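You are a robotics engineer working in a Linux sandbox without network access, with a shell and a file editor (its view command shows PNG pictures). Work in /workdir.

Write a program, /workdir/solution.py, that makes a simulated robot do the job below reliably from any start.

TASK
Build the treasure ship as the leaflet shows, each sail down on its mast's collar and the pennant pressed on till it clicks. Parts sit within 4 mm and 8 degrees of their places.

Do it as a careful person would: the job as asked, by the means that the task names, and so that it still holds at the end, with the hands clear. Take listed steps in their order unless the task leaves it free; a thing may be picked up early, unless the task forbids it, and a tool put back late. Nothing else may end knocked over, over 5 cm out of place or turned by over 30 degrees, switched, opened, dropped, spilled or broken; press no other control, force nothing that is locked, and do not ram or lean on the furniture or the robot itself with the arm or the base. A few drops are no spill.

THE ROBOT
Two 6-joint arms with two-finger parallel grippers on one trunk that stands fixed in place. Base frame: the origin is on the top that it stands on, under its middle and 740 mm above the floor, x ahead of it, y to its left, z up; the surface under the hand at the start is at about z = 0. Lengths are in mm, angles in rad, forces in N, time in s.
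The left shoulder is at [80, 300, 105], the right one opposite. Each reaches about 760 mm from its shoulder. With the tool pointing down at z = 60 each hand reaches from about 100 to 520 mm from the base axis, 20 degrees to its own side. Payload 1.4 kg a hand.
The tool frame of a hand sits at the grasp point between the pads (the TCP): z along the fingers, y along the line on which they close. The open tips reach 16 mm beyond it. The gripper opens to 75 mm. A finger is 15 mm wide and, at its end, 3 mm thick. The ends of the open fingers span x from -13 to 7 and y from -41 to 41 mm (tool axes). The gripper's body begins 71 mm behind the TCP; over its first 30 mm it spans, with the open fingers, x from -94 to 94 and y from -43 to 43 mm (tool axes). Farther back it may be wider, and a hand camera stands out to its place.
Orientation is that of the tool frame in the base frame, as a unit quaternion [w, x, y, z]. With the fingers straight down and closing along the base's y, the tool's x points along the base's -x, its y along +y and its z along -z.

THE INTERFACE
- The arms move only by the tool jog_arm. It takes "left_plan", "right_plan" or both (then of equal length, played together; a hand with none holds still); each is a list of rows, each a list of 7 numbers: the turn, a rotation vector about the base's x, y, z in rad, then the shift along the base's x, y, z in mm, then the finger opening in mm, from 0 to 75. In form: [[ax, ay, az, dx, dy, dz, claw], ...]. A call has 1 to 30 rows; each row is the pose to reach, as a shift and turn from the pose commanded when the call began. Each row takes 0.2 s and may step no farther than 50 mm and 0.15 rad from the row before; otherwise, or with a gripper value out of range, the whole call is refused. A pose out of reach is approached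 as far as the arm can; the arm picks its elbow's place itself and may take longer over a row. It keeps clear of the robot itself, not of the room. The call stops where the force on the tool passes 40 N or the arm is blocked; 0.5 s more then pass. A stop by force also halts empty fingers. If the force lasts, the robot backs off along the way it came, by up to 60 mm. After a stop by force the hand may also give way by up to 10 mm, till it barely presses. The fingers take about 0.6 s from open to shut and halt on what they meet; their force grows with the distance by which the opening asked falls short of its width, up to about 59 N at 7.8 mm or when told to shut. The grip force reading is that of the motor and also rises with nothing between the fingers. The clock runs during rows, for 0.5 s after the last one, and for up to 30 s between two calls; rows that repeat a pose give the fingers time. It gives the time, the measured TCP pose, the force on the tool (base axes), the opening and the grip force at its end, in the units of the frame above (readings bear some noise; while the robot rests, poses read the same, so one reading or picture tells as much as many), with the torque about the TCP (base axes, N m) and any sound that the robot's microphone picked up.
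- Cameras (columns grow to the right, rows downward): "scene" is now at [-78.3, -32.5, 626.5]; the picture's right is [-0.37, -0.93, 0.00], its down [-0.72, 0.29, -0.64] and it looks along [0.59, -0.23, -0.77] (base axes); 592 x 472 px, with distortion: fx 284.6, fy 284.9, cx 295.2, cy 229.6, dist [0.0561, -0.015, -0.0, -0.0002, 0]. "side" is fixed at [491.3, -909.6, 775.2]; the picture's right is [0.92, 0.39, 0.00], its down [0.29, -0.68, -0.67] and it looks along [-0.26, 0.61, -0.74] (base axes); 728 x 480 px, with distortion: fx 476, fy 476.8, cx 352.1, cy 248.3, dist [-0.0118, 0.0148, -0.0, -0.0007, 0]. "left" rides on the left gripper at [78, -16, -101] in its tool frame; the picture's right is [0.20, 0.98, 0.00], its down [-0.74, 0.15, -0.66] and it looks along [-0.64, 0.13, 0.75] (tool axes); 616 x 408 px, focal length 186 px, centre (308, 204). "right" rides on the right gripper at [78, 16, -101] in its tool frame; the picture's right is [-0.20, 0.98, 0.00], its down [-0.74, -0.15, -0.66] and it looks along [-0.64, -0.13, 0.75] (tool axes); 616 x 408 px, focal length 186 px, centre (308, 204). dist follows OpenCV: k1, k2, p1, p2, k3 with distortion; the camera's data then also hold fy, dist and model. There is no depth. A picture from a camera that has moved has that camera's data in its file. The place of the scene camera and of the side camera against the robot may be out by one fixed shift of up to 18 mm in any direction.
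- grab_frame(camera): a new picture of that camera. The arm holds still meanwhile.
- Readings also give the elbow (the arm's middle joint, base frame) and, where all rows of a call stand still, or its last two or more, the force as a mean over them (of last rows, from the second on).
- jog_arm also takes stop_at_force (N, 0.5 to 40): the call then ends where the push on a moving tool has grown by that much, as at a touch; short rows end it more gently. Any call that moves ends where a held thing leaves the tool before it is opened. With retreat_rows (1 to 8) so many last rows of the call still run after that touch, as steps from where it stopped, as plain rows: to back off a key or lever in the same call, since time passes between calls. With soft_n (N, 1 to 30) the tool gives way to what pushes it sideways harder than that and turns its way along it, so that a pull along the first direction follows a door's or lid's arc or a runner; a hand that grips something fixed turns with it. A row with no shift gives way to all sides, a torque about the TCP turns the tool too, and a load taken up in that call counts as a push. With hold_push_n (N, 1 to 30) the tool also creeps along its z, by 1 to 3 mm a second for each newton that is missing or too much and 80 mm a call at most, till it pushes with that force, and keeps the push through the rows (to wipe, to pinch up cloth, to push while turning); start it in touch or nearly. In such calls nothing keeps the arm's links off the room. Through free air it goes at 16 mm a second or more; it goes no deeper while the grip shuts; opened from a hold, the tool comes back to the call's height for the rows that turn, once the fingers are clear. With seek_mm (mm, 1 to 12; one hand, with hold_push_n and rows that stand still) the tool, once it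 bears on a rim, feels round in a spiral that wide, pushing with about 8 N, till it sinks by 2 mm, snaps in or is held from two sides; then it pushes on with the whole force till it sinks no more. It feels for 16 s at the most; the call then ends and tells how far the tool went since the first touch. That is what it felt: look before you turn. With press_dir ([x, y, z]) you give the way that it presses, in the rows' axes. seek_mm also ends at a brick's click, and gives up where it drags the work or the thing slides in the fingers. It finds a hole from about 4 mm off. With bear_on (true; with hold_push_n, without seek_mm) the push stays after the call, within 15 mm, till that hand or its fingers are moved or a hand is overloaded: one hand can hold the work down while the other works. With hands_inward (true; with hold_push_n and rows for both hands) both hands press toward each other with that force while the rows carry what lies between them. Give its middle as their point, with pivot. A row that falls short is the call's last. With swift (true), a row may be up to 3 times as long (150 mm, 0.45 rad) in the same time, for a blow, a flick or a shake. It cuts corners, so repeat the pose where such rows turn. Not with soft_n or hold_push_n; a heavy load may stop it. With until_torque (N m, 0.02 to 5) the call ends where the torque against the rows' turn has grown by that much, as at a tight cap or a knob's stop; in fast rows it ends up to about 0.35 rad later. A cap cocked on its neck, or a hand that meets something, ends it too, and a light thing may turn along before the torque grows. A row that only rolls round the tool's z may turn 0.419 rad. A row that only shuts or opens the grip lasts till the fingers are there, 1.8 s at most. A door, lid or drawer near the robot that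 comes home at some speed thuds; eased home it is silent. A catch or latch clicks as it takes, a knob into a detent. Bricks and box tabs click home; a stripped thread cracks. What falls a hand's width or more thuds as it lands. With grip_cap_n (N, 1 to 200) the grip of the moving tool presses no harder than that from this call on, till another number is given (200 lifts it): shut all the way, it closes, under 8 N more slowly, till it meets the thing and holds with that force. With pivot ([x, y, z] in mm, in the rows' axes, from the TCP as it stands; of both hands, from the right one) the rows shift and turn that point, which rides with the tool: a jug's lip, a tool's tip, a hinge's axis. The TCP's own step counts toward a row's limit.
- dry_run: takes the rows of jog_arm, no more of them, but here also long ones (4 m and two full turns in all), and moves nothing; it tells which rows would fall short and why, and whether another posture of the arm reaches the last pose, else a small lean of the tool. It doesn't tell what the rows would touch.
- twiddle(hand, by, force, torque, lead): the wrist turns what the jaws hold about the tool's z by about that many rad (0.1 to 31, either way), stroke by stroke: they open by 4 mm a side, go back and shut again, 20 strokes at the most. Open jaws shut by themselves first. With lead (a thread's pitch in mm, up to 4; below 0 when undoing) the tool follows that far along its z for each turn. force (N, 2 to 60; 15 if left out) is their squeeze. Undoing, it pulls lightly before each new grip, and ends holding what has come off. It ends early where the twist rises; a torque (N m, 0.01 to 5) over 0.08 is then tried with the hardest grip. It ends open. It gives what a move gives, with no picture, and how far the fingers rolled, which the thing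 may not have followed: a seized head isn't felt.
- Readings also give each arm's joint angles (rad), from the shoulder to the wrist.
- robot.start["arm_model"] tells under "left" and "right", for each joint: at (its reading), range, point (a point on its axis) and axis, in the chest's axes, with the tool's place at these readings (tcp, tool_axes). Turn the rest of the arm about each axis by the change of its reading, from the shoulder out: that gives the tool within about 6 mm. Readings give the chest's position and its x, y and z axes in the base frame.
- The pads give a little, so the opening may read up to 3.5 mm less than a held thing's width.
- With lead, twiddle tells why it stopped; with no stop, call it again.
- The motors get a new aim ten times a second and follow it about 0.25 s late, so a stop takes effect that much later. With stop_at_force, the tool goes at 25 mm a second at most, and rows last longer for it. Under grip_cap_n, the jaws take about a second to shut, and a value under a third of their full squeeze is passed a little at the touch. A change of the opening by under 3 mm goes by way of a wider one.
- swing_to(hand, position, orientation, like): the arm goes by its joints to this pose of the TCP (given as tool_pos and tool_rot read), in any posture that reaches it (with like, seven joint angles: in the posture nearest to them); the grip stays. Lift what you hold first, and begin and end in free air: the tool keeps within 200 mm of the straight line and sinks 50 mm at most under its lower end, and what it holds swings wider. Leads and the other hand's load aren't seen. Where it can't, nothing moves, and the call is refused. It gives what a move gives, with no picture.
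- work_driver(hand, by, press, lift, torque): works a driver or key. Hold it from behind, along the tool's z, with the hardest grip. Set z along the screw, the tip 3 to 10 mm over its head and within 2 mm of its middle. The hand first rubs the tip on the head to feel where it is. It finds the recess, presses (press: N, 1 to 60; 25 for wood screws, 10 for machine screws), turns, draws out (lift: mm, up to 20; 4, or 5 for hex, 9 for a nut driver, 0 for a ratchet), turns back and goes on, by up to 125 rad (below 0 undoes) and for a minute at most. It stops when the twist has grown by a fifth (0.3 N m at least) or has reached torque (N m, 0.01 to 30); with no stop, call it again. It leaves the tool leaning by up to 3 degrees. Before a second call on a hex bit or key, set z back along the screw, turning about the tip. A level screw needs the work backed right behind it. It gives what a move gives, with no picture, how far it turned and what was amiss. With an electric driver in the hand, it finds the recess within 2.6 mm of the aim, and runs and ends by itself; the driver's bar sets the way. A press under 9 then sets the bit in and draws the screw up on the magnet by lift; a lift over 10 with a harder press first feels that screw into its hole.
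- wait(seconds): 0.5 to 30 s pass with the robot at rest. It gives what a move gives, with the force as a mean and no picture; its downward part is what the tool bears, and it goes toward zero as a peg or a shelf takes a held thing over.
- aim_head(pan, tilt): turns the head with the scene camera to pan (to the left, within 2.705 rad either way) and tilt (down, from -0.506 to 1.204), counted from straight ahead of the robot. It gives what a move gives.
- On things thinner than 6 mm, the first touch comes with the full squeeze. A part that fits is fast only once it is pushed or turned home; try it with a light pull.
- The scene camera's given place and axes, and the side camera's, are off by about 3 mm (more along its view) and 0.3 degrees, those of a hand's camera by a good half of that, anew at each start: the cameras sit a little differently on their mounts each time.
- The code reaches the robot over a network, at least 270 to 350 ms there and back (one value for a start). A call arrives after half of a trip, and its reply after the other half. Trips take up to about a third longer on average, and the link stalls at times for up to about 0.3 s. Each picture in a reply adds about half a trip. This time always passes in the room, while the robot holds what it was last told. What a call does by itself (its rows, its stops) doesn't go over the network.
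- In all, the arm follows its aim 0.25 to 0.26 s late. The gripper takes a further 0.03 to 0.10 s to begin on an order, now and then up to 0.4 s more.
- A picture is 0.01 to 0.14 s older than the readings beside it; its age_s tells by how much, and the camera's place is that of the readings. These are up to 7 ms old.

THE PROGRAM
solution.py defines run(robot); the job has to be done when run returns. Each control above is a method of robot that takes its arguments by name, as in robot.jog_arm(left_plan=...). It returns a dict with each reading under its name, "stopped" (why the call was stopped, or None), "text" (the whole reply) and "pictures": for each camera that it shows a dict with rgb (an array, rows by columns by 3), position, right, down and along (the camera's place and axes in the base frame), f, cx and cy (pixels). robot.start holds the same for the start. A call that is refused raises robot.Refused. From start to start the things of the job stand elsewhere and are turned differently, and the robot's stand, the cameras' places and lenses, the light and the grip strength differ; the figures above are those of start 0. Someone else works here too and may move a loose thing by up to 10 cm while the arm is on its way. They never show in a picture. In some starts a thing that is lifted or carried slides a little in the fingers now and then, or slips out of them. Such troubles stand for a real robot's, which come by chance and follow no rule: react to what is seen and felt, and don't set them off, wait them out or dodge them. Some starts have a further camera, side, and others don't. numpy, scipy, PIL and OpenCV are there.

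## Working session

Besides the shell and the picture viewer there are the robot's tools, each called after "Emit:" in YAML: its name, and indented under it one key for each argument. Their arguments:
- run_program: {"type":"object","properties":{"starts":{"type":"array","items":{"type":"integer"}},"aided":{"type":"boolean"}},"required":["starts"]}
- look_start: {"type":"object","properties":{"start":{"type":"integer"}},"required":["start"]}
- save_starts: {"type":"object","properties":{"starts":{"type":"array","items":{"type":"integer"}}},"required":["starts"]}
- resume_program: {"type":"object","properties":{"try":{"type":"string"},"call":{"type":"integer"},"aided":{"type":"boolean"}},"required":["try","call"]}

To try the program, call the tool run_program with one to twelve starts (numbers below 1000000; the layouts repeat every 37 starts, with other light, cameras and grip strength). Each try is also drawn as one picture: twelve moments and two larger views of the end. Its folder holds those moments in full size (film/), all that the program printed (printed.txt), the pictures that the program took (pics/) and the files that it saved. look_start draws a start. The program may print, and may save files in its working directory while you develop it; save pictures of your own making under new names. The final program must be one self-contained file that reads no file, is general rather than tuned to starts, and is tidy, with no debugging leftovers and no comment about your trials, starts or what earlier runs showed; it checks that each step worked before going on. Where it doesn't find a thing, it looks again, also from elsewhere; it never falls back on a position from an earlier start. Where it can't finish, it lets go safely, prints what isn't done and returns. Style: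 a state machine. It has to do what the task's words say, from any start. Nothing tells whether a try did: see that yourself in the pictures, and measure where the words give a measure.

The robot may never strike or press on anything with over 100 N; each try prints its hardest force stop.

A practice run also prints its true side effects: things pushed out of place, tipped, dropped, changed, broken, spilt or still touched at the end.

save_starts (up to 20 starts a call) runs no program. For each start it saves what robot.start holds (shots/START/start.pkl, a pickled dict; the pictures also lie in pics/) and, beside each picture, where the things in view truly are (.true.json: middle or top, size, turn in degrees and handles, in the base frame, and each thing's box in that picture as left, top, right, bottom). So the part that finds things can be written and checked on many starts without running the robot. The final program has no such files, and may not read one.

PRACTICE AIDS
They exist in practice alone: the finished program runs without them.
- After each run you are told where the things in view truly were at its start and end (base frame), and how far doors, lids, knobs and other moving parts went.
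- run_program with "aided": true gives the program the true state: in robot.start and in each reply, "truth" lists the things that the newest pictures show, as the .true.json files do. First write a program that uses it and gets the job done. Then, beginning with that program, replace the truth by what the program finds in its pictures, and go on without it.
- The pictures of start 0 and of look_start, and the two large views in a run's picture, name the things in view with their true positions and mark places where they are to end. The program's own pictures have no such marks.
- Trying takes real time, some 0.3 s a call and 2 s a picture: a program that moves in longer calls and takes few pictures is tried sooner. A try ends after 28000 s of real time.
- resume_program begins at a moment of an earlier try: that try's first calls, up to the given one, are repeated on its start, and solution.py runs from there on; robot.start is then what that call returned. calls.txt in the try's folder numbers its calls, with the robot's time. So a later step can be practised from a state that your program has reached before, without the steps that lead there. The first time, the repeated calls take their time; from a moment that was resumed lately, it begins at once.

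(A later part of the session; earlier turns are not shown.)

Emit:
run_program:
  starts: [309,300,313,320,328,336,335,333,308,329,324,305]

```text
start 309: the program ran to its end; ended at 1245 s after 514 calls; force stops 0; side effects: none; picture: runs/040_start309/film.png
truly, at the start (base frame, mm): ship hull middle [232.0, 23.0, 29.0], turned -117.0 degrees; short mast middle [425.0, -198.0, 81.0], turned -89.0 degrees; small sail middle [315.0, -468.0, 37.0], turned 77.0 degrees; tall mast middle [427.0, -268.0, 108.0], turned -89.0 degrees; large sail middle [347.0, -232.0, 58.0], turned -89.0 degrees; short mast middle [428.0, -338.0, 81.0], turned -89.0 degrees; small sail middle [57.0, -111.0, 37.0], turned 26.0 degrees; ship cabin middle [388.0, -51.0, 14.0], turned 129.0 degrees; cabin roof middle [157.0, 404.0, 13.0], turned -178.0 degrees; treasure chest middle [388.0, 51.0, 15.0], turned 51.0 degrees; barrel middle [63.0, 177.0, 15.0], turned -159.0 degrees; barrel middle [305.0, 265.0, 23.0], turned -127.0 degrees; rudder middle [395.0, 383.0, 36.0], turned -90.0 degrees; masthead pennant middle [307.0, -195.0, 21.0], turned -114.0 degrees; ship rigging tray middle [342.0, -269.0, 13.0], turned -89.0 degrees; ship cargo tray middle [325.0, 325.0, 12.0], turned -90.0 degrees
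truly, at the end (base frame, mm): ship hull middle [232.0, 23.0, 29.0], turned -117.0 degrees; short mast middle [282.0, 118.0, 89.0], turned -71.0 degrees; small sail middle [199.0, -44.0, 118.0], turned -117.0 degrees; tall mast middle [224.0, 6.0, 116.0], turned -28.0 degrees; large sail middle [237.0, 31.0, 149.0], turned -116.0 degrees; short mast middle [190.0, -59.0, 89.0], turned -42.0 degrees; small sail middle [293.0, 132.0, 119.0], turned -120.0 degrees; ship cabin middle [263.0, 84.0, 54.0], turned -117.0 degrees; cabin roof middle [263.0, 84.0, 74.0], turned 63.0 degrees; treasure chest middle [238.0, 35.0, 45.0], turned -117.0 degrees; barrel middle [189.0, -16.0, 45.0], turned 100.0 degrees; barrel middle [225.0, -34.0, 45.0], turned -154.0 degrees; rudder middle [297.0, 149.0, 34.0], turned -117.0 degrees; masthead pennant middle [232.0, 19.0, 219.0], turned -123.0 degrees; ship rigging tray middle [342.0, -269.0, 13.0], turned -89.0 degrees; ship cargo tray middle [325.0, 325.0, 12.0], turned -90.0 degrees
The ship is built.

start 300: the program ran to its end; ended at 1411 s after 571 calls; force stops 0; side effects: none; picture: runs/040_start300/film.png
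truly, at the start (base frame, mm): ship hull middle [342.0, 8.0, 29.0], turned -102.0 degrees; short mast middle [410.0, -215.0, 81.0], turned -90.0 degrees; small sail middle [211.0, -118.0, 37.0], turned -9.0 degrees; tall mast middle [410.0, -285.0, 108.0], turned -90.0 degrees; large sail middle [331.0, -248.0, 58.0], turned -90.0 degrees; short mast middle [410.0, -355.0, 81.0], turned -90.0 degrees; small sail middle [533.0, -437.0, 37.0], turned -174.0 degrees; ship cabin middle [219.0, 86.0, 14.0], turned -174.0 degrees; cabin roof middle [546.0, 319.0, 13.0], turned -79.0 degrees; treasure chest middle [235.0, 7.0, 15.0], turned 172.0 degrees; barrel middle [139.0, 204.0, 15.0], turned -55.0 degrees; barrel middle [234.0, 333.0, 23.0], turned -134.0 degrees; rudder middle [395.0, 383.0, 36.0], turned -90.0 degrees; masthead pennant middle [133.0, -262.0, 13.0], turned 111.0 degrees; ship rigging tray middle [325.0, -285.0, 13.0], turned -90.0 degrees; ship cargo tray middle [325.0, 325.0, 12.0], turned -90.0 degrees
truly, at the end (base frame, mm): ship hull middle [342.0, 8.0, 29.0], turned -102.0 degrees; short mast middle [365.0, 112.0, 89.0], turned -57.0 degrees; small sail middle [371.0, 129.0, 119.0], turned -104.0 degrees; tall mast middle [338.0, -10.0, 116.0], turned -43.0 degrees; large sail middle [345.0, 17.0, 149.0], turned -100.0 degrees; short mast middle [323.0, -84.0, 89.0], turned -41.0 degrees; small sail middle [328.0, -67.0, 119.0], turned -101.0 degrees; ship cabin middle [356.0, 75.0, 54.0], turned -102.0 degrees; cabin roof middle [357.0, 75.0, 74.0], turned -102.0 degrees; treasure chest middle [345.0, 21.0, 45.0], turned 79.0 degrees; barrel middle [311.0, -41.0, 45.0], turned 143.0 degrees; barrel middle [351.0, -50.0, 45.0], turned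 112.0 degrees; rudder middle [371.0, 146.0, 34.0], turned -102.0 degrees; masthead pennant middle [343.0, 4.0, 219.0], turned -105.0 degrees; ship cargo tray middle [325.0, 325.0, 12.0], turned -90.0 degrees; ship rigging tray middle [325.0, -285.0, 13.0], turned -90.0 degrees
The ship is built.

start 313: the program ran to its end; ended at 1750 s after 662 calls; force stops 0; side effects: none; picture: runs/040_start313/film.png
truly, at the start (base frame, mm): ship hull middle [246.0, -78.0, 29.0], turned 118.0 degrees; short mast middle [410.0, -315.0, 81.0], turned -90.0 degrees; small sail middle [517.0, -337.0, 37.0], turned 31.0 degrees; tall mast middle [411.0, -381.0, 108.0], turned -89.0 degrees; large sail middle [331.0, -348.0, 58.0], turned -90.0 degrees; short mast middle [410.0, -455.0, 81.0], turned -90.0 degrees; small sail middle [456.0, -186.0, 37.0], turned -71.0 degrees; ship cabin middle [356.0, 273.0, 22.0], turned -48.0 degrees; cabin roof middle [328.0, 174.0, 21.0], turned -48.0 degrees; treasure chest middle [445.0, -66.0, 15.0], turned -154.0 degrees; barrel middle [413.0, -12.0, 15.0], turned 135.0 degrees; barrel middle [159.0, 235.0, 15.0], turned -176.0 degrees; rudder middle [412.0, 279.0, 36.0], turned -93.0 degrees; masthead pennant middle [582.0, -393.0, 13.0], turned -121.0 degrees; ship cargo tray middle [339.0, 225.0, 12.0], turned -93.0 degrees; ship rigging tray middle [325.0, -385.0, 13.0], turned -90.0 degrees
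truly, at the end (base frame, mm): ship hull middle [259.0, -70.0, 29.0], turned 149.0 degrees; short mast middle [579.0, -464.0, 7.0], turned -126.0 degrees; small sail middle [530.0, -339.0, 37.0], turned 51.0 degrees; tall mast middle [462.0, -374.0, 108.0], turned -68.0 degrees; large sail middle [381.0, -350.0, 58.0], turned -85.0 degrees; short mast middle [469.0, -449.0, 81.0], turned -89.0 degrees; small sail middle [456.0, -186.0, 37.0], turned -71.0 degrees; ship cabin middle [319.0, -105.0, 54.0], turned -31.0 degrees; cabin roof middle [319.0, -105.0, 74.0], turned -31.0 degrees; treasure chest middle [272.0, -77.0, 45.0], turned -31.0 degrees; barrel middle [203.0, -59.0, 45.0], turned 149.0 degrees; barrel middle [224.0, -25.0, 45.0], turned -118.0 degrees; rudder middle [103.0, 102.0, 75.0], turned 17.0 degrees; masthead pennant middle [582.0, -393.0, 13.0], turned -121.0 degrees; ship rigging tray middle [378.0, -387.0, 13.0], turned -84.0 degrees; treasure ship leaflet middle [601.0, -68.0, 133.0], turned -89.0 degrees
choose: the hull isn't seen where it should be
recover: the hull isn't found
fetch: the rudder isn't seen where it should be
recover: the hull isn't found
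fetch: the rudder isn't seen where it should be
recover: the hull isn't found
fetch: the rudder isn't seen where it should be
recover: the hull isn't found
recover: the cargo tray isn't found
fetch: the rudder isn't seen where it should be
recover: the hull isn't seen where it should be
recover: the hull isn't found
fit: the hull isn't seen where it should be
recover: the hull isn't found
fit: the hull isn't seen where it should be
recover: the hull isn't found
fit: the hull isn't seen where it should be
recover: the hull isn't found
fit: the hull isn't seen where it should be
recover: the hull isn't found
fetch: the short mast isn't seen where it should be
fit: the hull isn't seen where it should be
recover: the hull isn't found
recover: the short mast doesn't go in
recover: the hull isn't found
recover: the hull isn't seen where it should be
recover: the hull isn't found
recover: the short mast doesn't go in
Not done: rudder, aft mast, tall mast, fore mast, aft sail, fore sail, large sail, pennant

start 320: the program ran to its end; ended at 1242 s after 509 calls; force stops 0; side effects: none; picture: runs/040_start320/film.png
truly, at the start (base frame, mm): ship hull middle [293.0, -153.0, 29.0], turned 145.0 degrees; short mast middle [410.0, -415.0, 81.0], turned -90.0 degrees; small sail middle [360.0, -315.0, 37.0], turned 131.0 degrees; tall mast middle [412.0, -481.0, 108.0], turned -87.0 degrees; large sail middle [331.0, -448.0, 58.0], turned -90.0 degrees; short mast middle [410.0, -555.0, 81.0], turned -90.0 degrees; small sail middle [278.0, -524.0, 45.0], turned -70.0 degrees; ship cabin middle [46.0, 129.0, 14.0], turned -167.0 degrees; cabin roof middle [434.0, 114.0, 21.0], turned -106.0 degrees; treasure chest middle [129.0, 13.0, 15.0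], turned 165.0 degrees; barrel middle [258.0, 210.0, 23.0], turned -71.0 degrees; barrel middle [440.0, 303.0, 15.0], turned -52.0 degrees; rudder middle [400.0, 180.0, 36.0], turned -87.0 degrees; masthead pennant middle [529.0, -550.0, 13.0], turned 137.0 degrees; ship cargo tray middle [333.0, 118.0, 12.0], turned -87.0 degrees; ship rigging tray middle [325.0, -485.0, 13.0], turned -90.0 degrees
truly, at the end (base frame, mm): ship hull middle [293.0, -152.0, 29.0], turned 145.0 degrees; short mast middle [217.0, -100.0, 89.0], turned -21.0 degrees; small sail middle [231.0, -111.0, 119.0], turned 147.0 degrees; tall mast middle [278.0, -142.0, 116.0], turned -33.0 degrees; large sail middle [300.0, -160.0, 149.0], turned 145.0 degrees; short mast middle [381.0, -215.0, 89.0], turned -57.0 degrees; small sail middle [394.0, -226.0, 119.0], turned 147.0 degrees; ship cabin middle [349.0, -192.0, 54.0], turned 145.0 degrees; cabin roof middle [349.0, -192.0, 74.0], turned 145.0 degrees; treasure chest middle [305.0, -161.0, 45.0], turned 145.0 degrees; barrel middle [260.0, -105.0, 45.0], turned -105.0 degrees; barrel middle [237.0, -137.0, 45.0], turned -121.0 degrees; rudder middle [409.0, -234.0, 34.0], turned 145.0 degrees; masthead pennant middle [290.0, -152.0, 219.0], turned 144.0 degrees; ship rigging tray middle [325.0, -485.0, 13.0], turned -90.0 degrees; ship cargo tray middle [333.0, 118.0, 12.0], turned -87.0 degrees
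The ship is built.

start 328: the program ran to its end; ended at 1462 s after 583 calls; force stops 0; side effects: none; picture: runs/040_start328/film.png
truly, at the start (base frame, mm): ship hull middle [217.0, -19.0, 29.0], turned -154.0 degrees; short mast middle [410.0, -265.0, 81.0], turned -90.0 degrees; small sail middle [226.0, -280.0, 45.0], turned -114.0 degrees; tall mast middle [410.0, -335.0, 108.0], turned -90.0 degrees; large sail middle [331.0, -298.0, 58.0], turned -90.0 degrees; short mast middle [410.0, -405.0, 81.0], turned -90.0 degrees; small sail middle [167.0, -170.0, 37.0], turned -135.0 degrees; ship cabin middle [412.0, 56.0, 14.0], turned 113.0 degrees; cabin roof middle [258.0, 358.0, 21.0], turned 79.0 degrees; treasure chest middle [601.0, 247.0, 15.0], turned 142.0 degrees; barrel middle [216.0, 206.0, 23.0], turned 57.0 degrees; barrel middle [217.0, 295.0, 23.0], turned 92.0 degrees; rudder middle [374.0, 309.0, 36.0], turned -102.0 degrees; masthead pennant middle [348.0, -552.0, 13.0], turned 154.0 degrees; ship rigging tray middle [325.0, -335.0, 13.0], turned -90.0 degrees; ship cargo tray middle [293.0, 268.0, 12.0], turned -102.0 degrees
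truly, at the end (base frame, mm): ship hull middle [217.0, -19.0, 29.0], turned -154.0 degrees; short mast middle [313.0, 27.0, 89.0], turned -15.0 degrees; small sail middle [151.0, -55.0, 119.0], turned -152.0 degrees; tall mast middle [200.0, -28.0, 116.0], turned -37.0 degrees; large sail middle [226.0, -18.0, 149.0], turned -155.0 degrees; short mast middle [134.0, -61.0, 89.0], turned -49.0 degrees; small sail middle [330.0, 33.0, 119.0], turned -155.0 degrees; ship cabin middle [279.0, 11.0, 54.0], turned -154.0 degrees; cabin roof middle [279.0, 11.0, 74.0], turned 26.0 degrees; treasure chest middle [229.0, -13.0, 45.0], turned 26.0 degrees; barrel middle [178.0, -61.0, 45.0], turned 23.0 degrees; barrel middle [159.0, -26.0, 45.0], turned -167.0 degrees; rudder middle [344.0, 43.0, 34.0], turned -154.0 degrees; masthead pennant middle [214.0, -23.0, 219.0], turned -155.0 degrees; ship cargo tray middle [293.0, 268.0, 12.0], turned -102.0 degrees; ship rigging tray middle [325.0, -334.0, 13.0], turned -90.0 degrees
The ship is built.

start 336: the program ran to its end; ended at 1657 s after 658 calls; force stops 0; side effects: none; picture: runs/040_start336/film.png
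truly, at the start (base frame, mm): ship hull middle [314.0, 37.0, 29.0], turned 90.0 degrees; short mast middle [382.0, -196.0, 81.0], turned -96.0 degrees; small sail middle [418.0, -432.0, 37.0], turned 160.0 degrees; tall mast middle [375.0, -266.0, 108.0], turned -96.0 degrees; large sail middle [301.0, -222.0, 58.0], turned -96.0 degrees; short mast middle [369.0, -336.0, 81.0], turned -96.0 degrees; small sail middle [300.0, -310.0, 45.0], turned 118.0 degrees; ship cabin middle [193.0, 142.0, 14.0], turned 63.0 degrees; cabin roof middle [584.0, 329.0, 13.0], turned 35.0 degrees; treasure chest middle [156.0, -11.0, 15.0], turned -152.0 degrees; barrel middle [343.0, 257.0, 23.0], turned -89.0 degrees; barrel middle [99.0, 156.0, 15.0], turned 128.0 degrees; rudder middle [391.0, 388.0, 36.0], turned -89.0 degrees; masthead pennant middle [419.0, 82.0, 13.0], turned -61.0 degrees; ship cargo tray middle [322.0, 329.0, 12.0], turned -89.0 degrees; ship rigging tray middle [291.0, -258.0, 13.0], turned -96.0 degrees
truly, at the end (base frame, mm): ship hull middle [314.0, 37.0, 29.0], turned 90.0 degrees; short mast middle [312.0, -70.0, 89.0], turned -46.0 degrees; small sail middle [311.0, -88.0, 118.0], turned 90.0 degrees; tall mast middle [313.0, 55.0, 116.0], turned -41.0 degrees; large sail middle [311.0, 27.0, 149.0], turned 89.0 degrees; short mast middle [313.0, 130.0, 89.0], turned -103.0 degrees; small sail middle [310.0, 113.0, 119.0], turned 87.0 degrees; ship cabin middle [313.0, -32.0, 54.0], turned 89.0 degrees; cabin roof middle [313.0, -32.0, 74.0], turned 89.0 degrees; treasure chest middle [313.0, 23.0, 45.0], turned 90.0 degrees; barrel middle [294.0, 91.0, 45.0], turned -143.0 degrees; barrel middle [334.0, 91.0, 45.0], turned 144.0 degrees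; rudder middle [313.0, -104.0, 34.0], turned 90.0 degrees; masthead pennant middle [312.0, 39.0, 219.0], turned 92.0 degrees; ship cargo tray middle [322.0, 329.0, 12.0], turned -89.0 degrees; ship rigging tray middle [291.0, -258.0, 13.0], turned -96.0 degrees
fetch: the barrel isn't seen where it should be
The ship is built.

start 335: the program ran to its end; ended at 1447 s after 580 calls; force stops 0; side effects: none; picture: runs/040_start335/film.png
truly, at the start (base frame, mm): ship hull middle [303.0, -211.0, 29.0], turned -88.0 degrees; short mast middle [344.0, -451.0, 81.0], turned -78.0 degrees; small sail middle [162.0, -221.0, 37.0], turned -109.0 degrees; tall mast middle [358.0, -520.0, 108.0], turned -78.0 degrees; large sail middle [274.0, -500.0, 58.0], turned -78.0 degrees; short mast middle [373.0, -588.0, 81.0], turned -78.0 degrees; small sail middle [34.0, -489.0, 37.0], turned 43.0 degrees; ship cabin middle [523.0, 82.0, 14.0], turned -49.0 degrees; cabin roof middle [289.0, 40.0, 21.0], turned -171.0 degrees; treasure chest middle [252.0, 119.0, 23.0], turned -24.0 degrees; barrel middle [257.0, 176.0, 23.0], turned -16.0 degrees; barrel middle [417.0, -121.0, 15.0], turned 49.0 degrees; rudder middle [345.0, 133.0, 36.0], turned -90.0 degrees; masthead pennant middle [288.0, -581.0, 21.0], turned 78.0 degrees; ship rigging tray middle [275.0, -538.0, 13.0], turned -78.0 degrees; ship cargo tray middle [275.0, 75.0, 12.0], turned -90.0 degrees
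truly, at the end (base frame, mm): ship hull middle [303.0, -220.0, 29.0], turned -88.0 degrees; short mast middle [300.0, -113.0, 89.0], turned 32.0 degrees; small sail middle [301.0, -96.0, 119.0], turned -88.0 degrees; tall mast middle [304.0, -238.0, 116.0], turned -35.0 degrees; large sail middle [305.0, -210.0, 149.0], turned -89.0 degrees; short mast middle [307.0, -312.0, 89.0], turned 22.0 degrees; small sail middle [308.0, -295.0, 119.0], turned -88.0 degrees; ship cabin middle [301.0, -151.0, 54.0], turned -88.0 degrees; cabin roof middle [301.0, -150.0, 74.0], turned 92.0 degrees; treasure chest middle [303.0, -205.0, 45.0], turned -88.0 degrees; barrel middle [285.0, -274.0, 45.0], turned -59.0 degrees; barrel middle [325.0, -273.0, 45.0], turned 35.0 degrees; rudder middle [298.0, -78.0, 34.0], turned -88.0 degrees; masthead pennant middle [305.0, -222.0, 219.0], turned -89.0 degrees; ship rigging tray middle [275.0, -537.0, 13.0], turned -78.0 degrees; ship cargo tray middle [275.0, 75.0, 12.0], turned -90.0 degrees
The ship is built.

start 333: the program ran to its end; ended at 1272 s after 525 calls; force stops 0; side effects: none; picture: runs/040_start333/film.png
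truly, at the start (base frame, mm): ship hull middle [320.0, -186.0, 29.0], turned -92.0 degrees; short mast middle [349.0, -415.0, 81.0], turned -75.0 degrees; small sail middle [210.0, -165.0, 37.0], turned -23.0 degrees; tall mast middle [367.0, -482.0, 108.0], turned -75.0 degrees; large sail middle [281.0, -467.0, 58.0], turned -75.0 degrees; short mast middle [385.0, -550.0, 81.0], turned -75.0 degrees; small sail middle [191.0, -454.0, 45.0], turned 45.0 degrees; ship cabin middle [160.0, -76.0, 14.0], turned -86.0 degrees; cabin roof middle [592.0, 141.0, 13.0], turned -85.0 degrees; treasure chest middle [290.0, 30.0, 23.0], turned 17.0 degrees; barrel middle [316.0, 89.0, 23.0], turned -118.0 degrees; barrel middle [439.0, -98.0, 15.0], turned -9.0 degrees; rudder middle [395.0, 183.0, 36.0], turned -90.0 degrees; masthead pennant middle [526.0, -571.0, 13.0], turned -121.0 degrees; ship rigging tray middle [285.0, -504.0, 13.0], turned -75.0 degrees; ship cargo tray middle [325.0, 125.0, 12.0], turned -90.0 degrees
truly, at the end (base frame, mm): ship hull middle [320.0, -186.0, 29.0], turned -92.0 degrees; short mast middle [325.0, -79.0, 89.0], turned 43.0 degrees; small sail middle [327.0, -62.0, 118.0], turned -92.0 degrees; tall mast middle [320.0, -205.0, 116.0], turned -35.0 degrees; large sail middle [322.0, -177.0, 149.0], turned -91.0 degrees; short mast middle [318.0, -279.0, 89.0], turned 43.0 degrees; small sail middle [320.0, -261.0, 119.0], turned -91.0 degrees; ship cabin middle [322.0, -118.0, 54.0], turned -92.0 degrees; cabin roof middle [323.0, -118.0, 74.0], turned -92.0 degrees; treasure chest middle [320.0, -172.0, 45.0], turned 88.0 degrees; barrel middle [299.0, -240.0, 45.0], turned -179.0 degrees; barrel middle [338.0, -241.0,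 45.0], turned 34.0 degrees; rudder middle [325.0, -45.0, 34.0], turned -92.0 degrees; masthead pennant middle [321.0, -190.0, 219.0], turned -93.0 degrees; ship rigging tray middle [285.0, -504.0, 13.0], turned -75.0 degrees; ship cargo tray middle [325.0, 125.0, 12.0], turned -90.0 degrees
The ship is built.

start 308: the program ran to its end; ended at 1361 s after 558 calls; force stops 0; side effects: none; picture: runs/040_start308/film.png
truly, at the start (base frame, mm): ship hull middle [238.0, 49.0, 29.0], turned -23.0 degrees; short mast middle [404.0, -168.0, 81.0], turned -97.0 degrees; small sail middle [273.0, -184.0, 45.0], turned 93.0 degrees; tall mast middle [395.0, -237.0, 108.0], turned -97.0 degrees; large sail middle [322.0, -191.0, 58.0], turned -97.0 degrees; short mast middle [387.0, -306.0, 81.0], turned -97.0 degrees; small sail middle [547.0, -332.0, 37.0], turned -112.0 degrees; ship cabin middle [250.0, 452.0, 22.0], turned -1.0 degrees; cabin roof middle [396.0, 359.0, 21.0], turned -131.0 degrees; treasure chest middle [427.0, 159.0, 15.0], turned 52.0 degrees; barrel middle [514.0, 497.0, 15.0], turned -113.0 degrees; barrel middle [383.0, 215.0, 15.0], turned -70.0 degrees; rudder middle [395.0, 433.0, 36.0], turned -90.0 degrees; masthead pennant middle [280.0, -270.0, 21.0], turned 54.0 degrees; ship cargo tray middle [325.0, 375.0, 12.0], turned -90.0 degrees; ship rigging tray middle [311.0, -227.0, 13.0], turned -97.0 degrees
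truly, at the end (base frame, mm): ship hull middle [238.0, 49.0, 29.0], turned -23.0 degrees; short mast middle [324.0, 13.0, 89.0], turned -44.0 degrees; small sail middle [123.0, 99.0, 118.0], turned -18.0 degrees; tall mast middle [254.0, 43.0, 116.0], turned -37.0 degrees; large sail middle [230.0, 57.0, 149.0], turned -26.0 degrees; short mast middle [140.0, 92.0, 89.0], turned -9.0 degrees; small sail middle [308.0, 21.0, 119.0], turned -22.0 degrees; ship cabin middle [175.0, 76.0, 54.0], turned 157.0 degrees; cabin roof middle [175.0, 76.0, 74.0], turned 157.0 degrees; treasure chest middle [225.0, 55.0, 45.0], turned 157.0 degrees; barrel middle [280.0, 9.0, 45.0], turned 89.0 degrees; barrel middle [296.0, 46.0, 45.0], turned -93.0 degrees; rudder middle [108.0, 105.0, 34.0], turned -23.0 degrees; masthead pennant middle [240.0, 50.0, 219.0], turned -24.0 degrees; ship rigging tray middle [311.0, -227.0, 13.0], turned -97.0 degrees; ship cargo tray middle [325.0, 375.0, 12.0], turned -90.0 degrees
The ship is built.

start 329: the program ran to its end; ended at 1321 s after 558 calls; force stops 0; side effects: none; picture: runs/040_start329/film.png
truly, at the start (base frame, mm): ship hull middle [220.0, 75.0, 29.0], turned -33.0 degrees; short mast middle [410.0, -115.0, 81.0], turned -90.0 degrees; small sail middle [77.0, -145.0, 37.0], turned 79.0 degrees; tall mast middle [410.0, -185.0, 108.0], turned -90.0 degrees; large sail middle [331.0, -148.0, 58.0], turned -90.0 degrees; short mast middle [410.0, -255.0, 81.0], turned -90.0 degrees; small sail middle [282.0, -140.0, 45.0], turned 85.0 degrees; ship cabin middle [260.0, 515.0, 22.0], turned -11.0 degrees; cabin roof middle [272.0, 255.0, 13.0], turned -108.0 degrees; treasure chest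 middle [324.0, 428.0, 23.0], turned -79.0 degrees; barrel middle [167.0, 375.0, 15.0], turned 36.0 degrees; barrel middle [467.0, 246.0, 15.0], turned -27.0 degrees; rudder middle [403.0, 492.0, 36.0], turned -88.0 degrees; masthead pennant middle [506.0, -200.0, 13.0], turned 76.0 degrees; ship rigging tray middle [325.0, -185.0, 13.0], turned -90.0 degrees; ship cargo tray middle [335.0, 432.0, 12.0], turned -88.0 degrees
truly, at the end (base frame, mm): ship hull middle [220.0, 75.0, 29.0], turned -32.0 degrees; short mast middle [299.0, 26.0, 89.0], turned -75.0 degrees; small sail middle [286.0, 38.0, 119.0], turned -36.0 degrees; tall mast middle [235.0, 67.0, 116.0], turned -45.0 degrees; large sail middle [213.0, 84.0, 149.0], turned -33.0 degrees; short mast middle [130.0, 133.0, 89.0], turned -12.0 degrees; small sail middle [117.0, 145.0, 119.0], turned -36.0 degrees; ship cabin middle [162.0, 112.0, 54.0], turned 147.0 degrees; cabin roof middle [162.0, 111.0, 74.0], turned 147.0 degrees; treasure chest middle [208.0, 82.0, 45.0], turned 148.0 degrees; barrel middle [255.0, 29.0, 45.0], turned -177.0 degrees; barrel middle [276.0, 63.0, 45.0], turned 106.0 degrees; rudder middle [101.0, 151.0, 34.0], turned -32.0 degrees; masthead pennant middle [222.0, 76.0, 219.0], turned -31.0 degrees; ship cargo tray middle [335.0, 432.0, 12.0], turned -88.0 degrees; ship rigging tray middle [325.0, -185.0, 13.0], turned -90.0 degrees
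The ship is built.

start 324: the program ran to its end; ended at 1448 s after 605 calls; force stops 0; side effects: none; picture: runs/040_start324/film.png
truly, at the start (base frame, mm): ship hull middle [213.0, -59.0, 29.0], turned -146.0 degrees; short mast middle [410.0, -265.0, 81.0], turned -90.0 degrees; small sail middle [408.0, -168.0, 37.0], turned -28.0 degrees; tall mast middle [414.0, -334.0, 108.0], turned -90.0 degrees; large sail middle [331.0, -298.0, 58.0], turned -90.0 degrees; short mast middle [410.0, -405.0, 81.0], turned -90.0 degrees; small sail middle [306.0, -513.0, 37.0], turned -37.0 degrees; ship cabin middle [133.0, 219.0, 14.0], turned 160.0 degrees; cabin roof middle [180.0, 108.0, 13.0], turned 106.0 degrees; treasure chest middle [400.0, -88.0, 15.0], turned 84.0 degrees; barrel middle [379.0, 5.0, 15.0], turned -177.0 degrees; barrel middle [341.0, 320.0, 23.0], turned 151.0 degrees; rudder middle [395.0, 333.0, 36.0], turned -90.0 degrees; masthead pennant middle [127.0, -232.0, 13.0], turned 90.0 degrees; ship rigging tray middle [325.0, -335.0, 13.0], turned -90.0 degrees; ship cargo tray middle [325.0, 275.0, 12.0], turned -90.0 degrees
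truly, at the end (base frame, mm): ship hull middle [213.0, -59.0, 29.0], turned -146.0 degrees; short mast middle [137.0, -112.0, 89.0], turned -47.0 degrees; small sail middle [317.0, 9.0, 119.0], turned -147.0 degrees; tall mast middle [198.0, -69.0, 116.0], turned -32.0 degrees; large sail middle [222.0, -54.0, 149.0], turned -145.0 degrees; short mast middle [302.0, 1.0, 89.0], turned -1.0 degrees; small sail middle [152.0, -103.0, 119.0], turned -144.0 degrees; ship cabin middle [270.0, -20.0, 54.0], turned -145.0 degrees; cabin roof middle [270.0, -20.0, 74.0], turned -145.0 degrees; treasure chest middle [224.0, -51.0, 45.0], turned 34.0 degrees; barrel middle [180.0, -106.0, 45.0], turned -157.0 degrees; barrel middle [157.0, -73.0, 45.0], turned 95.0 degrees; rudder middle [330.0, 22.0, 34.0], turned -146.0 degrees; masthead pennant middle [211.0, -61.0, 219.0], turned -146.0 degrees; ship cargo tray middle [325.0, 275.0, 12.0], turned -90.0 degrees; ship rigging tray middle [325.0, -334.0, 13.0], turned -90.0 degrees
The ship is built.

start 305: the program ran to its end; ended at 1342 s after 549 calls; force stops 0; side effects: none; picture: runs/040_start305/film.png
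truly, at the start (base frame, mm): ship hull middle [357.0, 112.0, 29.0], turned -89.0 degrees; short mast middle [410.0, -115.0, 81.0], turned -90.0 degrees; small sail middle [476.0, -39.0, 9.0], turned -131.0 degrees; tall mast middle [410.0, -185.0, 108.0], turned -90.0 degrees; large sail middle [331.0, -148.0, 58.0], turned -90.0 degrees; short mast middle [410.0, -255.0, 81.0], turned -90.0 degrees; small sail middle [270.0, -275.0, 45.0], turned -36.0 degrees; ship cabin middle [255.0, 188.0, 14.0], turned 109.0 degrees; cabin roof middle [276.0, 432.0, 21.0], turned -141.0 degrees; treasure chest middle [145.0, 178.0, 15.0], turned -105.0 degrees; barrel middle [138.0, 547.0, 15.0], turned -26.0 degrees; barrel middle [450.0, 533.0, 23.0], turned -76.0 degrees; rudder middle [414.0, 492.0, 36.0], turned -93.0 degrees; masthead pennant middle [231.0, 71.0, 13.0], turned -58.0 degrees; ship rigging tray middle [325.0, -185.0, 13.0], turned -90.0 degrees; ship cargo tray middle [342.0, 438.0, 12.0], turned -93.0 degrees
truly, at the end (base frame, mm): ship hull middle [357.0, 112.0, 29.0], turned -89.0 degrees; short mast middle [356.0, 219.0, 89.0], turned -44.0 degrees; small sail middle [361.0, 37.0, 119.0], turned -88.0 degrees; tall mast middle [358.0, 95.0, 116.0], turned -44.0 degrees; large sail middle [358.0, 124.0, 149.0], turned -87.0 degrees; short mast middle [360.0, 19.0, 89.0], turned -14.0 degrees; small sail middle [357.0, 237.0, 119.0], turned -87.0 degrees; ship cabin middle [356.0, 181.0, 54.0], turned 91.0 degrees; cabin roof middle [356.0, 181.0, 74.0], turned -89.0 degrees; treasure chest middle [357.0, 126.0, 45.0], turned -89.0 degrees; barrel middle [378.0, 58.0, 45.0], turned -173.0 degrees; barrel middle [338.0, 58.0, 45.0], turned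 -120.0 degrees; rudder middle [354.0, 253.0, 34.0], turned -89.0 degrees; masthead pennant middle [359.0, 111.0, 219.0], turned -91.0 degrees; ship rigging tray middle [325.0, -185.0, 13.0], turned -90.0 degrees; ship cargo tray middle [342.0, 438.0, 12.0], turned -93.0 degrees
fetch: the barrel isn't seen where it should be
The ship is built.
```

View /workdir/runs/040_start313/film.png

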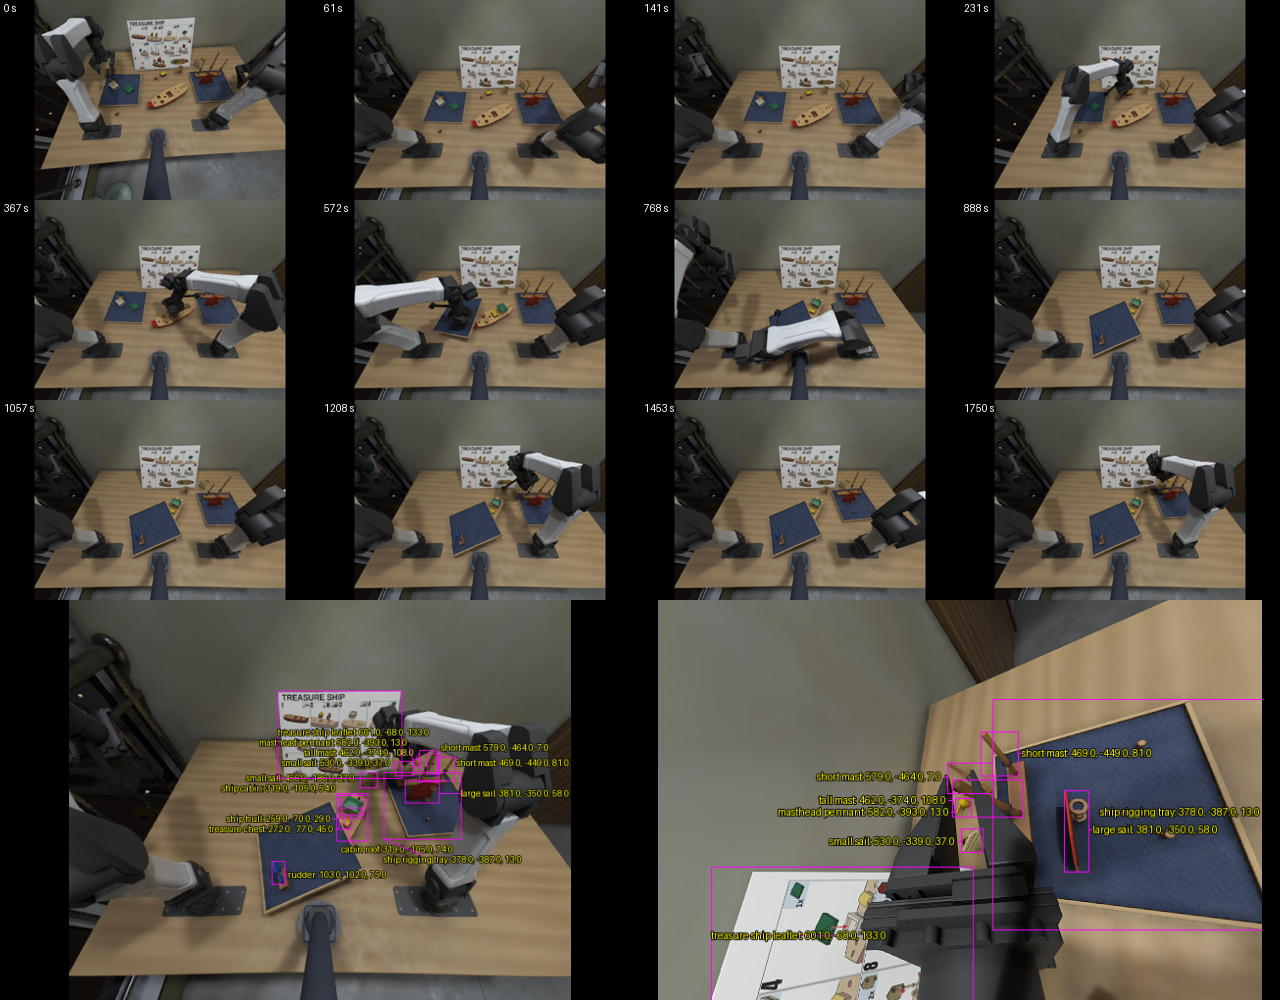

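```bash
cd /workdir && ls runs/040_start313 runs/040_start313/film && ls runs/040_start313/pics | wc -l && cat runs/040_start313/printed.txt | head -40; cut -c1-150 runs/040_start313/calls.txt | awk 'NR%12==0' | head -70
```

```text
runs/040_start313:
calls.txt
film
film.png
pics
printed.txt
solution.py

runs/040_start313/film:
00_0s.png
01_61s.png
02_141s.png
03_231s.png
04_367s.png
05_572s.png
06_768s.png
07_888s.png
08_1057s.png
09_1208s.png
10_1453s.png
11_1750s.png
498
choose: the hull isn't seen where it should be
recover: the hull isn't found
fetch: the rudder isn't seen where it should be
recover: the hull isn't found
fetch: the rudder isn't seen where it should be
recover: the hull isn't found
fetch: the rudder isn't seen where it should be
recover: the hull isn't found
recover: the cargo tray isn't found
fetch: the rudder isn't seen where it should be
recover: the hull isn't seen where it should be
recover: the hull isn't found
fit: the hull isn't seen where it should be
recover: the hull isn't found
fit: the hull isn't seen where it should be
recover: the hull isn't found
fit: the hull isn't seen where it should be
recover: the hull isn't found
fit: the hull isn't seen where it should be
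recover: the hull isn't found
fetch: the short mast isn't seen where it should be
fit: the hull isn't seen where it should be
recover: the hull isn't found
recover: the short mast doesn't go in
recover: the hull isn't found
recover: the hull isn't seen where it should be
recover: the hull isn't found
recover: the short mast doesn't go in
Not done: rudder, aft mast, tall mast, fore mast, aft sail, fore sail, large sail, pennant
12 16.9 s grab_frame
24 76.2 s jog_arm
36 126.4 s jog_arm
48 181.9 s grab_frame
60 235.2 s jog_arm
72 255.8 s jog_arm
84 283.0 s grab_frame
96 305.1 s grab_frame
108 329.1 s grab_frame
120 358.8 s jog_arm
132 382.7 s jog_arm
144 410.2 s grab_frame
156 433.3 s grab_frame
168 464.6 s jog_arm
180 485.1 s grab_frame
192 509.4 s grab_frame
204 556.6 s jog_arm
216 585.8 s jog_arm
228 667.4 s jog_arm
240 719.4 s jog_arm
252 776.9 s jog_arm
264 825.5 s grab_frame
276 859.4 s grab_frame
288 886.3 s jog_arm
300 910.8 s jog_arm
312 946.4 s jog_arm
324 972.0 s aim_head
336 999.8 s jog_arm
348 1033.4 s jog_arm
360 1056.8 s aim_head
372 1080.7 s jog_arm
384 1114.3 s jog_arm
396 1138.3 s jog_arm
408 1163.1 s jog_arm
420 1198.2 s jog_arm
432 1235.4 s jog_arm
444 1259.9 s grab_frame
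456 1286.3 s grab_frame
468 1309.4 s grab_frame
480 1332.4 s grab_frame
492 1356.0 s grab_frame
504 1378.8 s grab_frame
516 1402.7 s grab_frame
528 1425.5 s grab_frame
540 1452.6 s aim_head
552 1479.8 s grab_frame
564 1515.8 s jog_arm
576 1545.1 s jog_arm
588 1571.7 s grab_frame
600 1603.3 s jog_arm
612 1633.2 s jog_arm
624 1658.5 s jog_arm
636 1688.5 s jog_arm
648 1714.0 s jog_arm
660 1746.1 s jog_arm
```

```bash
cd /workdir && wc -l src/* && cat src/90_job.py
```

```text
    98 src/10_geometry.py
   123 src/20_arm.py
   158 src/40_shapes.py
   109 src/42_space.py
   189 src/45_parts.py
   239 src/50_sight.py
    94 src/52_spotting.py
   155 src/55_belief.py
    77 src/60_grasps.py
   410 src/70_rig.py
   343 src/75_survey.py
   223 src/80_plans.py
   228 src/85_handling.py
   237 src/90_job.py
  2683 total
# --------------------------------------------------------------------------
# The job, as a state machine: each state does its work and returns the next one.
# --------------------------------------------------------------------------


class Shipwright:
    MOST_SETBACKS, MOST_MOVES, MOST_REVIEWS = 10, 18, 3
    TRUE_TO = 3.5 * DEG

    def __init__(self, robot):
        self.rig, self.hull, self.missing, self.loose = Rig(robot), None, [], []
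        self.fitted, self.checked = {}, set()  # By the step's name: the part in its seat, and whether it was seen to be right.
        self.step, self.seat, self.move, self.setback = None, None, None, None
        self.shunned, self.refuges = [], []  # The grasps, and the places to lay a part down, that have been tried.
        self.setbacks, self.moves, self.reviews = Counter(), Counter(), 0

    def run(self):
        state = self.survey
        while state:
            try:
                note("STATE", state.__name__, self.step and self.step.name)  # dev
                dev_save(self, state)  # dev
                state = state()
            except (Setback, self.rig.robot.Refused) as setback:
                print(f"{state.__name__}: {setback}")
                note("SETBACK", setback)  # dev
                self.setback = setback if isinstance(setback, Setback) else Setback(str(setback))
                self.setbacks[self.step] += self.setback.weight
                hopeless = self.hull is None or self.setbacks[self.step] > self.MOST_SETBACKS + 6
                state = self.finish if hopeless else self.recover

    # The states.

    def survey(self):
        self.missing = survey(self.rig)
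        self.hull = next((thing for thing in self.rig.things if thing.kind is HULL), None)
        self.loose = [thing for thing in self.rig.things if thing.kind.vanes or thing.kind in MASTS]
        return self.choose if self.hull else self.finish

    def gather(self):
        """Before building, bring out a part that no hand would get at past the masts."""
        thing = self.loose[-1]
        self.step = [step for step in STEPS if step.kind is thing.kind][-1]
        self.moves[self.step] += 1
        if thing in self.rig.things and self.moves[self.step] <= 4:
            self.move = plan_early_move(self.rig, thing, self.step, self.hull, self.shunned)
            if self.move:
                dev_move(self.move)  # dev
                return self.fetch
        self.loose.pop()
        return self.choose

    def choose(self):
        if self.loose:
            return self.gather
        step = next((step for step in STEPS if step.name not in self.checked and self.is_open(step)), None)
        if step is not self.step:
            self.step, self.shunned = step, []
        if step is None:
            return self.review
        if step.name in self.fitted:
            return self.check
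        parts = [thing for thing in self.rig.things if thing.kind is step.kind and thing not in self.fitted.values()]
        if not parts:
            return self.search
        self.moves[step] += 1
        self.seat = self.bearer(step).pose @ shift(step.seat)
        self.move = plan_move(self.rig, parts, step, self.seat, self.shunned)
        dev_move(self.move)  # dev
        return self.fetch

    def search(self):
        Search(self.rig, self.missing, fallen=True).run(24)
        if not any(thing.kind is self.step.kind and thing not in self.fitted.values() for thing in self.rig.things):
            raise Setback(f"the {self.step.name} isn't found", weight=4)
        return self.choose

    def fetch(self):
        move = self.move
        self.shunned.append(move.source @ move.grasp)
        take(self.rig, move, LIFT if move.thing.parent is World else self.step.clear + HOVER)
        return self.fit if move.last else self.lay_down

    def lay_down(self):
        lay_down(self.rig, self.move.arm, self.move.target)
        self.shunned = []
        return self.choose

    def fit(self):
        move, bearer = self.move, self.bearer(self.step)
        yaw = heading(inverse(self.seat) @ move.target)
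        Fitting(self.rig, move.arm, self.step, self.hull, bearer, yaw).run()
        self.fitted[self.step.name], self.shunned = move.thing, []
        let_go(self.rig, move.arm)
        return self.check

    def check(self):
        thing = self.fitted[self.step.name]
        if not self.is_seen(thing):
            raise Unseen(thing)
        if not self.is_seated(self.step):
            self.rig.note_seated(thing, thing.parent, shift(self.step.seat) @ turn(2, heading(thing.local)))
            if not self.is_seen(thing, elsewhere=True):
                raise Unseen(thing)
        if not self.is_seated(self.step):
            self.undo(thing)
            raise Setback(f"the {self.step.name} doesn't sit right")
        if not self.is_true(thing):
            return self.trim
        self.checked.add(self.step.name)
        return self.choose

    def trim(self):
        thing = self.fitted[self.step.name]
        self.moves[self.step] += 1
        stroke = plan_stroke(self.rig, thing, self.shunned)
        if stroke:
            self.shunned.append(stroke.axes)
            swing(self.rig, thing, stroke)
            self.shunned = []
        elif self.is_true(thing, 1.8):
            self.checked.add(self.step.name)
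        else:
            self.undo(thing)
            raise Setback(f"no hand gets at the {self.step.name} to swing it")
        return self.choose

    def review(self):
        """Look the ship over from two sides; whatever is in doubt is checked again."""
        self.reviews += 1
        things, seen, used = list(self.fitted.values()), set(), []
        points = np.vstack([apply(thing.pose, thing.shape.skin[::30]) for thing in things + [self.hull]])
        for _ in range(2):
            arm = point_camera(self.rig, points, np.ones(len(points)), 280, used=used)
            seen.update(thing for thing, quality in zip(things, self.rig.look(arm, self.hull, *things)[1:]) if quality >= SEEN)
            used.append(arm.camera.pose[:3, 3])
        doubtful = {step.name for step in STEPS if step.name in self.checked
                    and not (self.fitted[step.name] in seen and self.is_seated(step) and self.is_true(self.fitted[step.name], 1.4))}
        note("doubtful", doubtful)  # dev
        self.checked -= doubtful
        return self.choose if doubtful and self.reviews < self.MOST_REVIEWS else self.finish

    def recover(self):
        """Get the hands clear and empty, and look for whatever went missing."""
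        rig, lost = self.rig, self.setback.thing
        holder = next((arm for arm in rig.arms.values() if arm.held), None)
        if holder:
            self.draw_out(holder)
        for thing, quality in list(rig.landmarks.items()):
            if thing is lost or quality < GONE:
                find_fixture_again(rig, thing)
        if holder and lost in rig.landmarks and self.move.last and self.setbacks[self.step] < 3:
            return self.fit
        if holder:
            self.put_aside(holder)
        if lost and lost not in rig.landmarks:
            rig.belief.loosen(lost, 0.5 * lost.play)
            if isinstance(self.setback, Lost) or not self.is_seen(lost, elsewhere=True):
                self.seek(lost)
        return self.choose

    def finish(self):
        rig = self.rig
        for arm, action in itertools.product(rig.arms.values(), (self.draw_out, self.put_aside, functools.partial(set_down_here, rig))):
            with contextlib.suppress(Setback, rig.robot.Refused):
                if arm.held:
                    action(arm)
        for arm in rig.arms.values():
            with contextlib.suppress(Setback, rig.robot.Refused):
                rig.park(arm)
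        undone = [step.name for step in STEPS if step.name not in self.checked]
        print("Not done: " + ", ".join(undone) if undone else "The ship is built.")
        dev_end(self)  # dev

    # What the states share.

    def bearer(self, step):
        return self.fitted.get(step.bearer) if step.bearer else self.hull

    def is_open(self, step):
        return self.bearer(step) and self.setbacks[step] <= self.MOST_SETBACKS and self.moves[step] <= self.MOST_MOVES

    def is_seated(self, step):
        local = self.fitted[step.name].local
        return norm(local[:3, 3] - step.seat) < 4 and lean(local) < 7 * DEG

    def is_true(self, thing, leniency=1.0):
        return not thing.kind.vanes or abs(heading(thing.local)) < self.TRUE_TO * leniency

    def is_seen(self, thing, elsewhere=False):
        """Whether a thing is where it should be, as seen from here or else from other places."""
        rig, watched = self.rig, [other for other in (thing.parent, thing) if other in self.rig.things]
        arm = min(rig.arms.values(), key=lambda arm: norm(arm.tool.pose[:3, 3] - thing.middle))
        used = [arm.camera.pose[:3, 3]] * elsewhere
        for _ in range(3):
            if used or norm(arm.tool.pose[:3, 3] - thing.middle) > 200:
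                arm = point_camera_at(rig, thing.shape, thing.pose, ignored=[thing], used=used)
            if rig.look(arm, *watched)[-1] >= SEEN:
                return True
            used.append(arm.camera.pose[:3, 3])
        return False

    def undo(self, thing):
        """Take the step that fitted this part as not done, and those that build on it."""
        for name, other in list(self.fitted.items()):
            if thing in (other, other.parent):
                del self.fitted[name]
                self.checked.discard(name)

    def seek(self, thing):
        """Look for a thing around where it was last known to be."""
        self.undo(thing)
        self.rig.things.remove(thing)
        self.missing.append(thing)
        self.shunned = []
        Search(self.rig, self.missing, fallen=True, around=thing.middle).run(9)

    def draw_out(self, arm):
        """Lift what an arm holds clear of the place where it was to go."""
        step, above = self.step, self.move.target[:3, 3] + LIFT * Z
        if self.move.last:
            above = apply(self.bearer(step).pose, step.seat) + (step.clear + HOVER) * Z
        way = above - arm.held.pose[:3, 3]
        if way[2] > 0 and norm(way[:2]) < 25:
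            self.rig.glide(arm, shift(way * Z) @ arm.tool.pose, 6)

    def put_aside(self, arm):
        """Lay down what an arm holds, at a place that hasn't been tried in vain."""
        pose = place_to_leave(self.rig, arm, self.move.source, self.refuges)
        self.refuges.append(pose)
        lay_down(self.rig, arm, pose)
        self.refuges = []


def run(robot):
    robot = Spy(robot)  # dev
    Shipwright(robot).run()
```

```bash
cd /workdir && sed -n 196,222p runs/040_start313/calls.txt; ls runs/040_start313/pics | grep png | awk -F_ '$1>=78 && $1<=100' | tr '\n' ' '; cat tmp/tcp2.py; cat tmp/att.py
```

```text
196 540.7 s jog_arm
197 541.1 s dry_run
198 545.0 s jog_arm
199 545.4 s grab_frame
200 548.7 s jog_arm
201 549.1 s grab_frame
202 552.6 s jog_arm
203 552.9 s grab_frame
204 556.6 s jog_arm
205 557.1 s grab_frame
206 559.9 s jog_arm
207 560.2 s grab_frame
208 563.6 s jog_arm
209 564.0 s grab_frame
210 571.8 s jog_arm
211 575.4 s jog_arm
212 575.7 s grab_frame
213 579.4 s jog_arm
214 579.8 s grab_frame
215 583.2 s jog_arm
216 585.8 s jog_arm
217 587.3 s jog_arm
218 589.8 s jog_arm
219 590.1 s grab_frame
220 619.8 s jog_arm
221 620.9 s jog_arm
222 622.2 s aim_head
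079_left.png 081_left.png 083_left.png 085_left.png 088_left.png 090_left.png 092_left.png 094_left.png import sys,glob,os,numpy as np
from PIL import Image,ImageDraw
tiles=[]
for a in sys.argv[1:]:
  run,lo,hi=a.split(':')
  for f in sorted(glob.glob(f'/workdir/runs/{run}/pics/*.png')):
    n=int(os.path.basename(f)[:3])
    if not int(lo)<=n<=int(hi): continue
    t=Image.open(f).convert('RGB').crop((308-75,204-110,308+75,204+40)).resize((200,200),Image.BICUBIC)
    t=Image.fromarray((255*(np.asarray(t)/255)**0.6).astype('uint8'))
    ImageDraw.Draw(t).text((2,2),run[:3]+' '+os.path.basename(f)[:-4],fill='yellow');tiles.append(t)
W=7;out=Image.new('RGB',(200*W,200*((len(tiles)+W-1)//W)))
for i,t in enumerate(tiles): out.paste(t,(200*(i%W),200*(i//W)))
out.save('/workdir/tmp/a.png');print(len(tiles))
from st import *
import json
for a in sys.argv[1:]:
  run,lo,hi=a.split(':')
  for f in sorted(glob.glob(f'/workdir/runs/{run}/pics/*t.json')):
    n=int(os.path.basename(f)[:3])
    if not int(lo)<=n<=int(hi): continue
    j=json.load(open(f));side='left' if 'left' in f else 'right'
    P=make_pose(j['position'],np.transpose([j[k] for k in('right','down','along')]))@inverse(camera_mount(side))
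    print(run[:3],n,side[0],P[:3,3].round(1),'z',(P[:3,2]*100).round(),'x',(P[:3,0]*100).round(),(solve_joints(side,P)/DEG).round())
```

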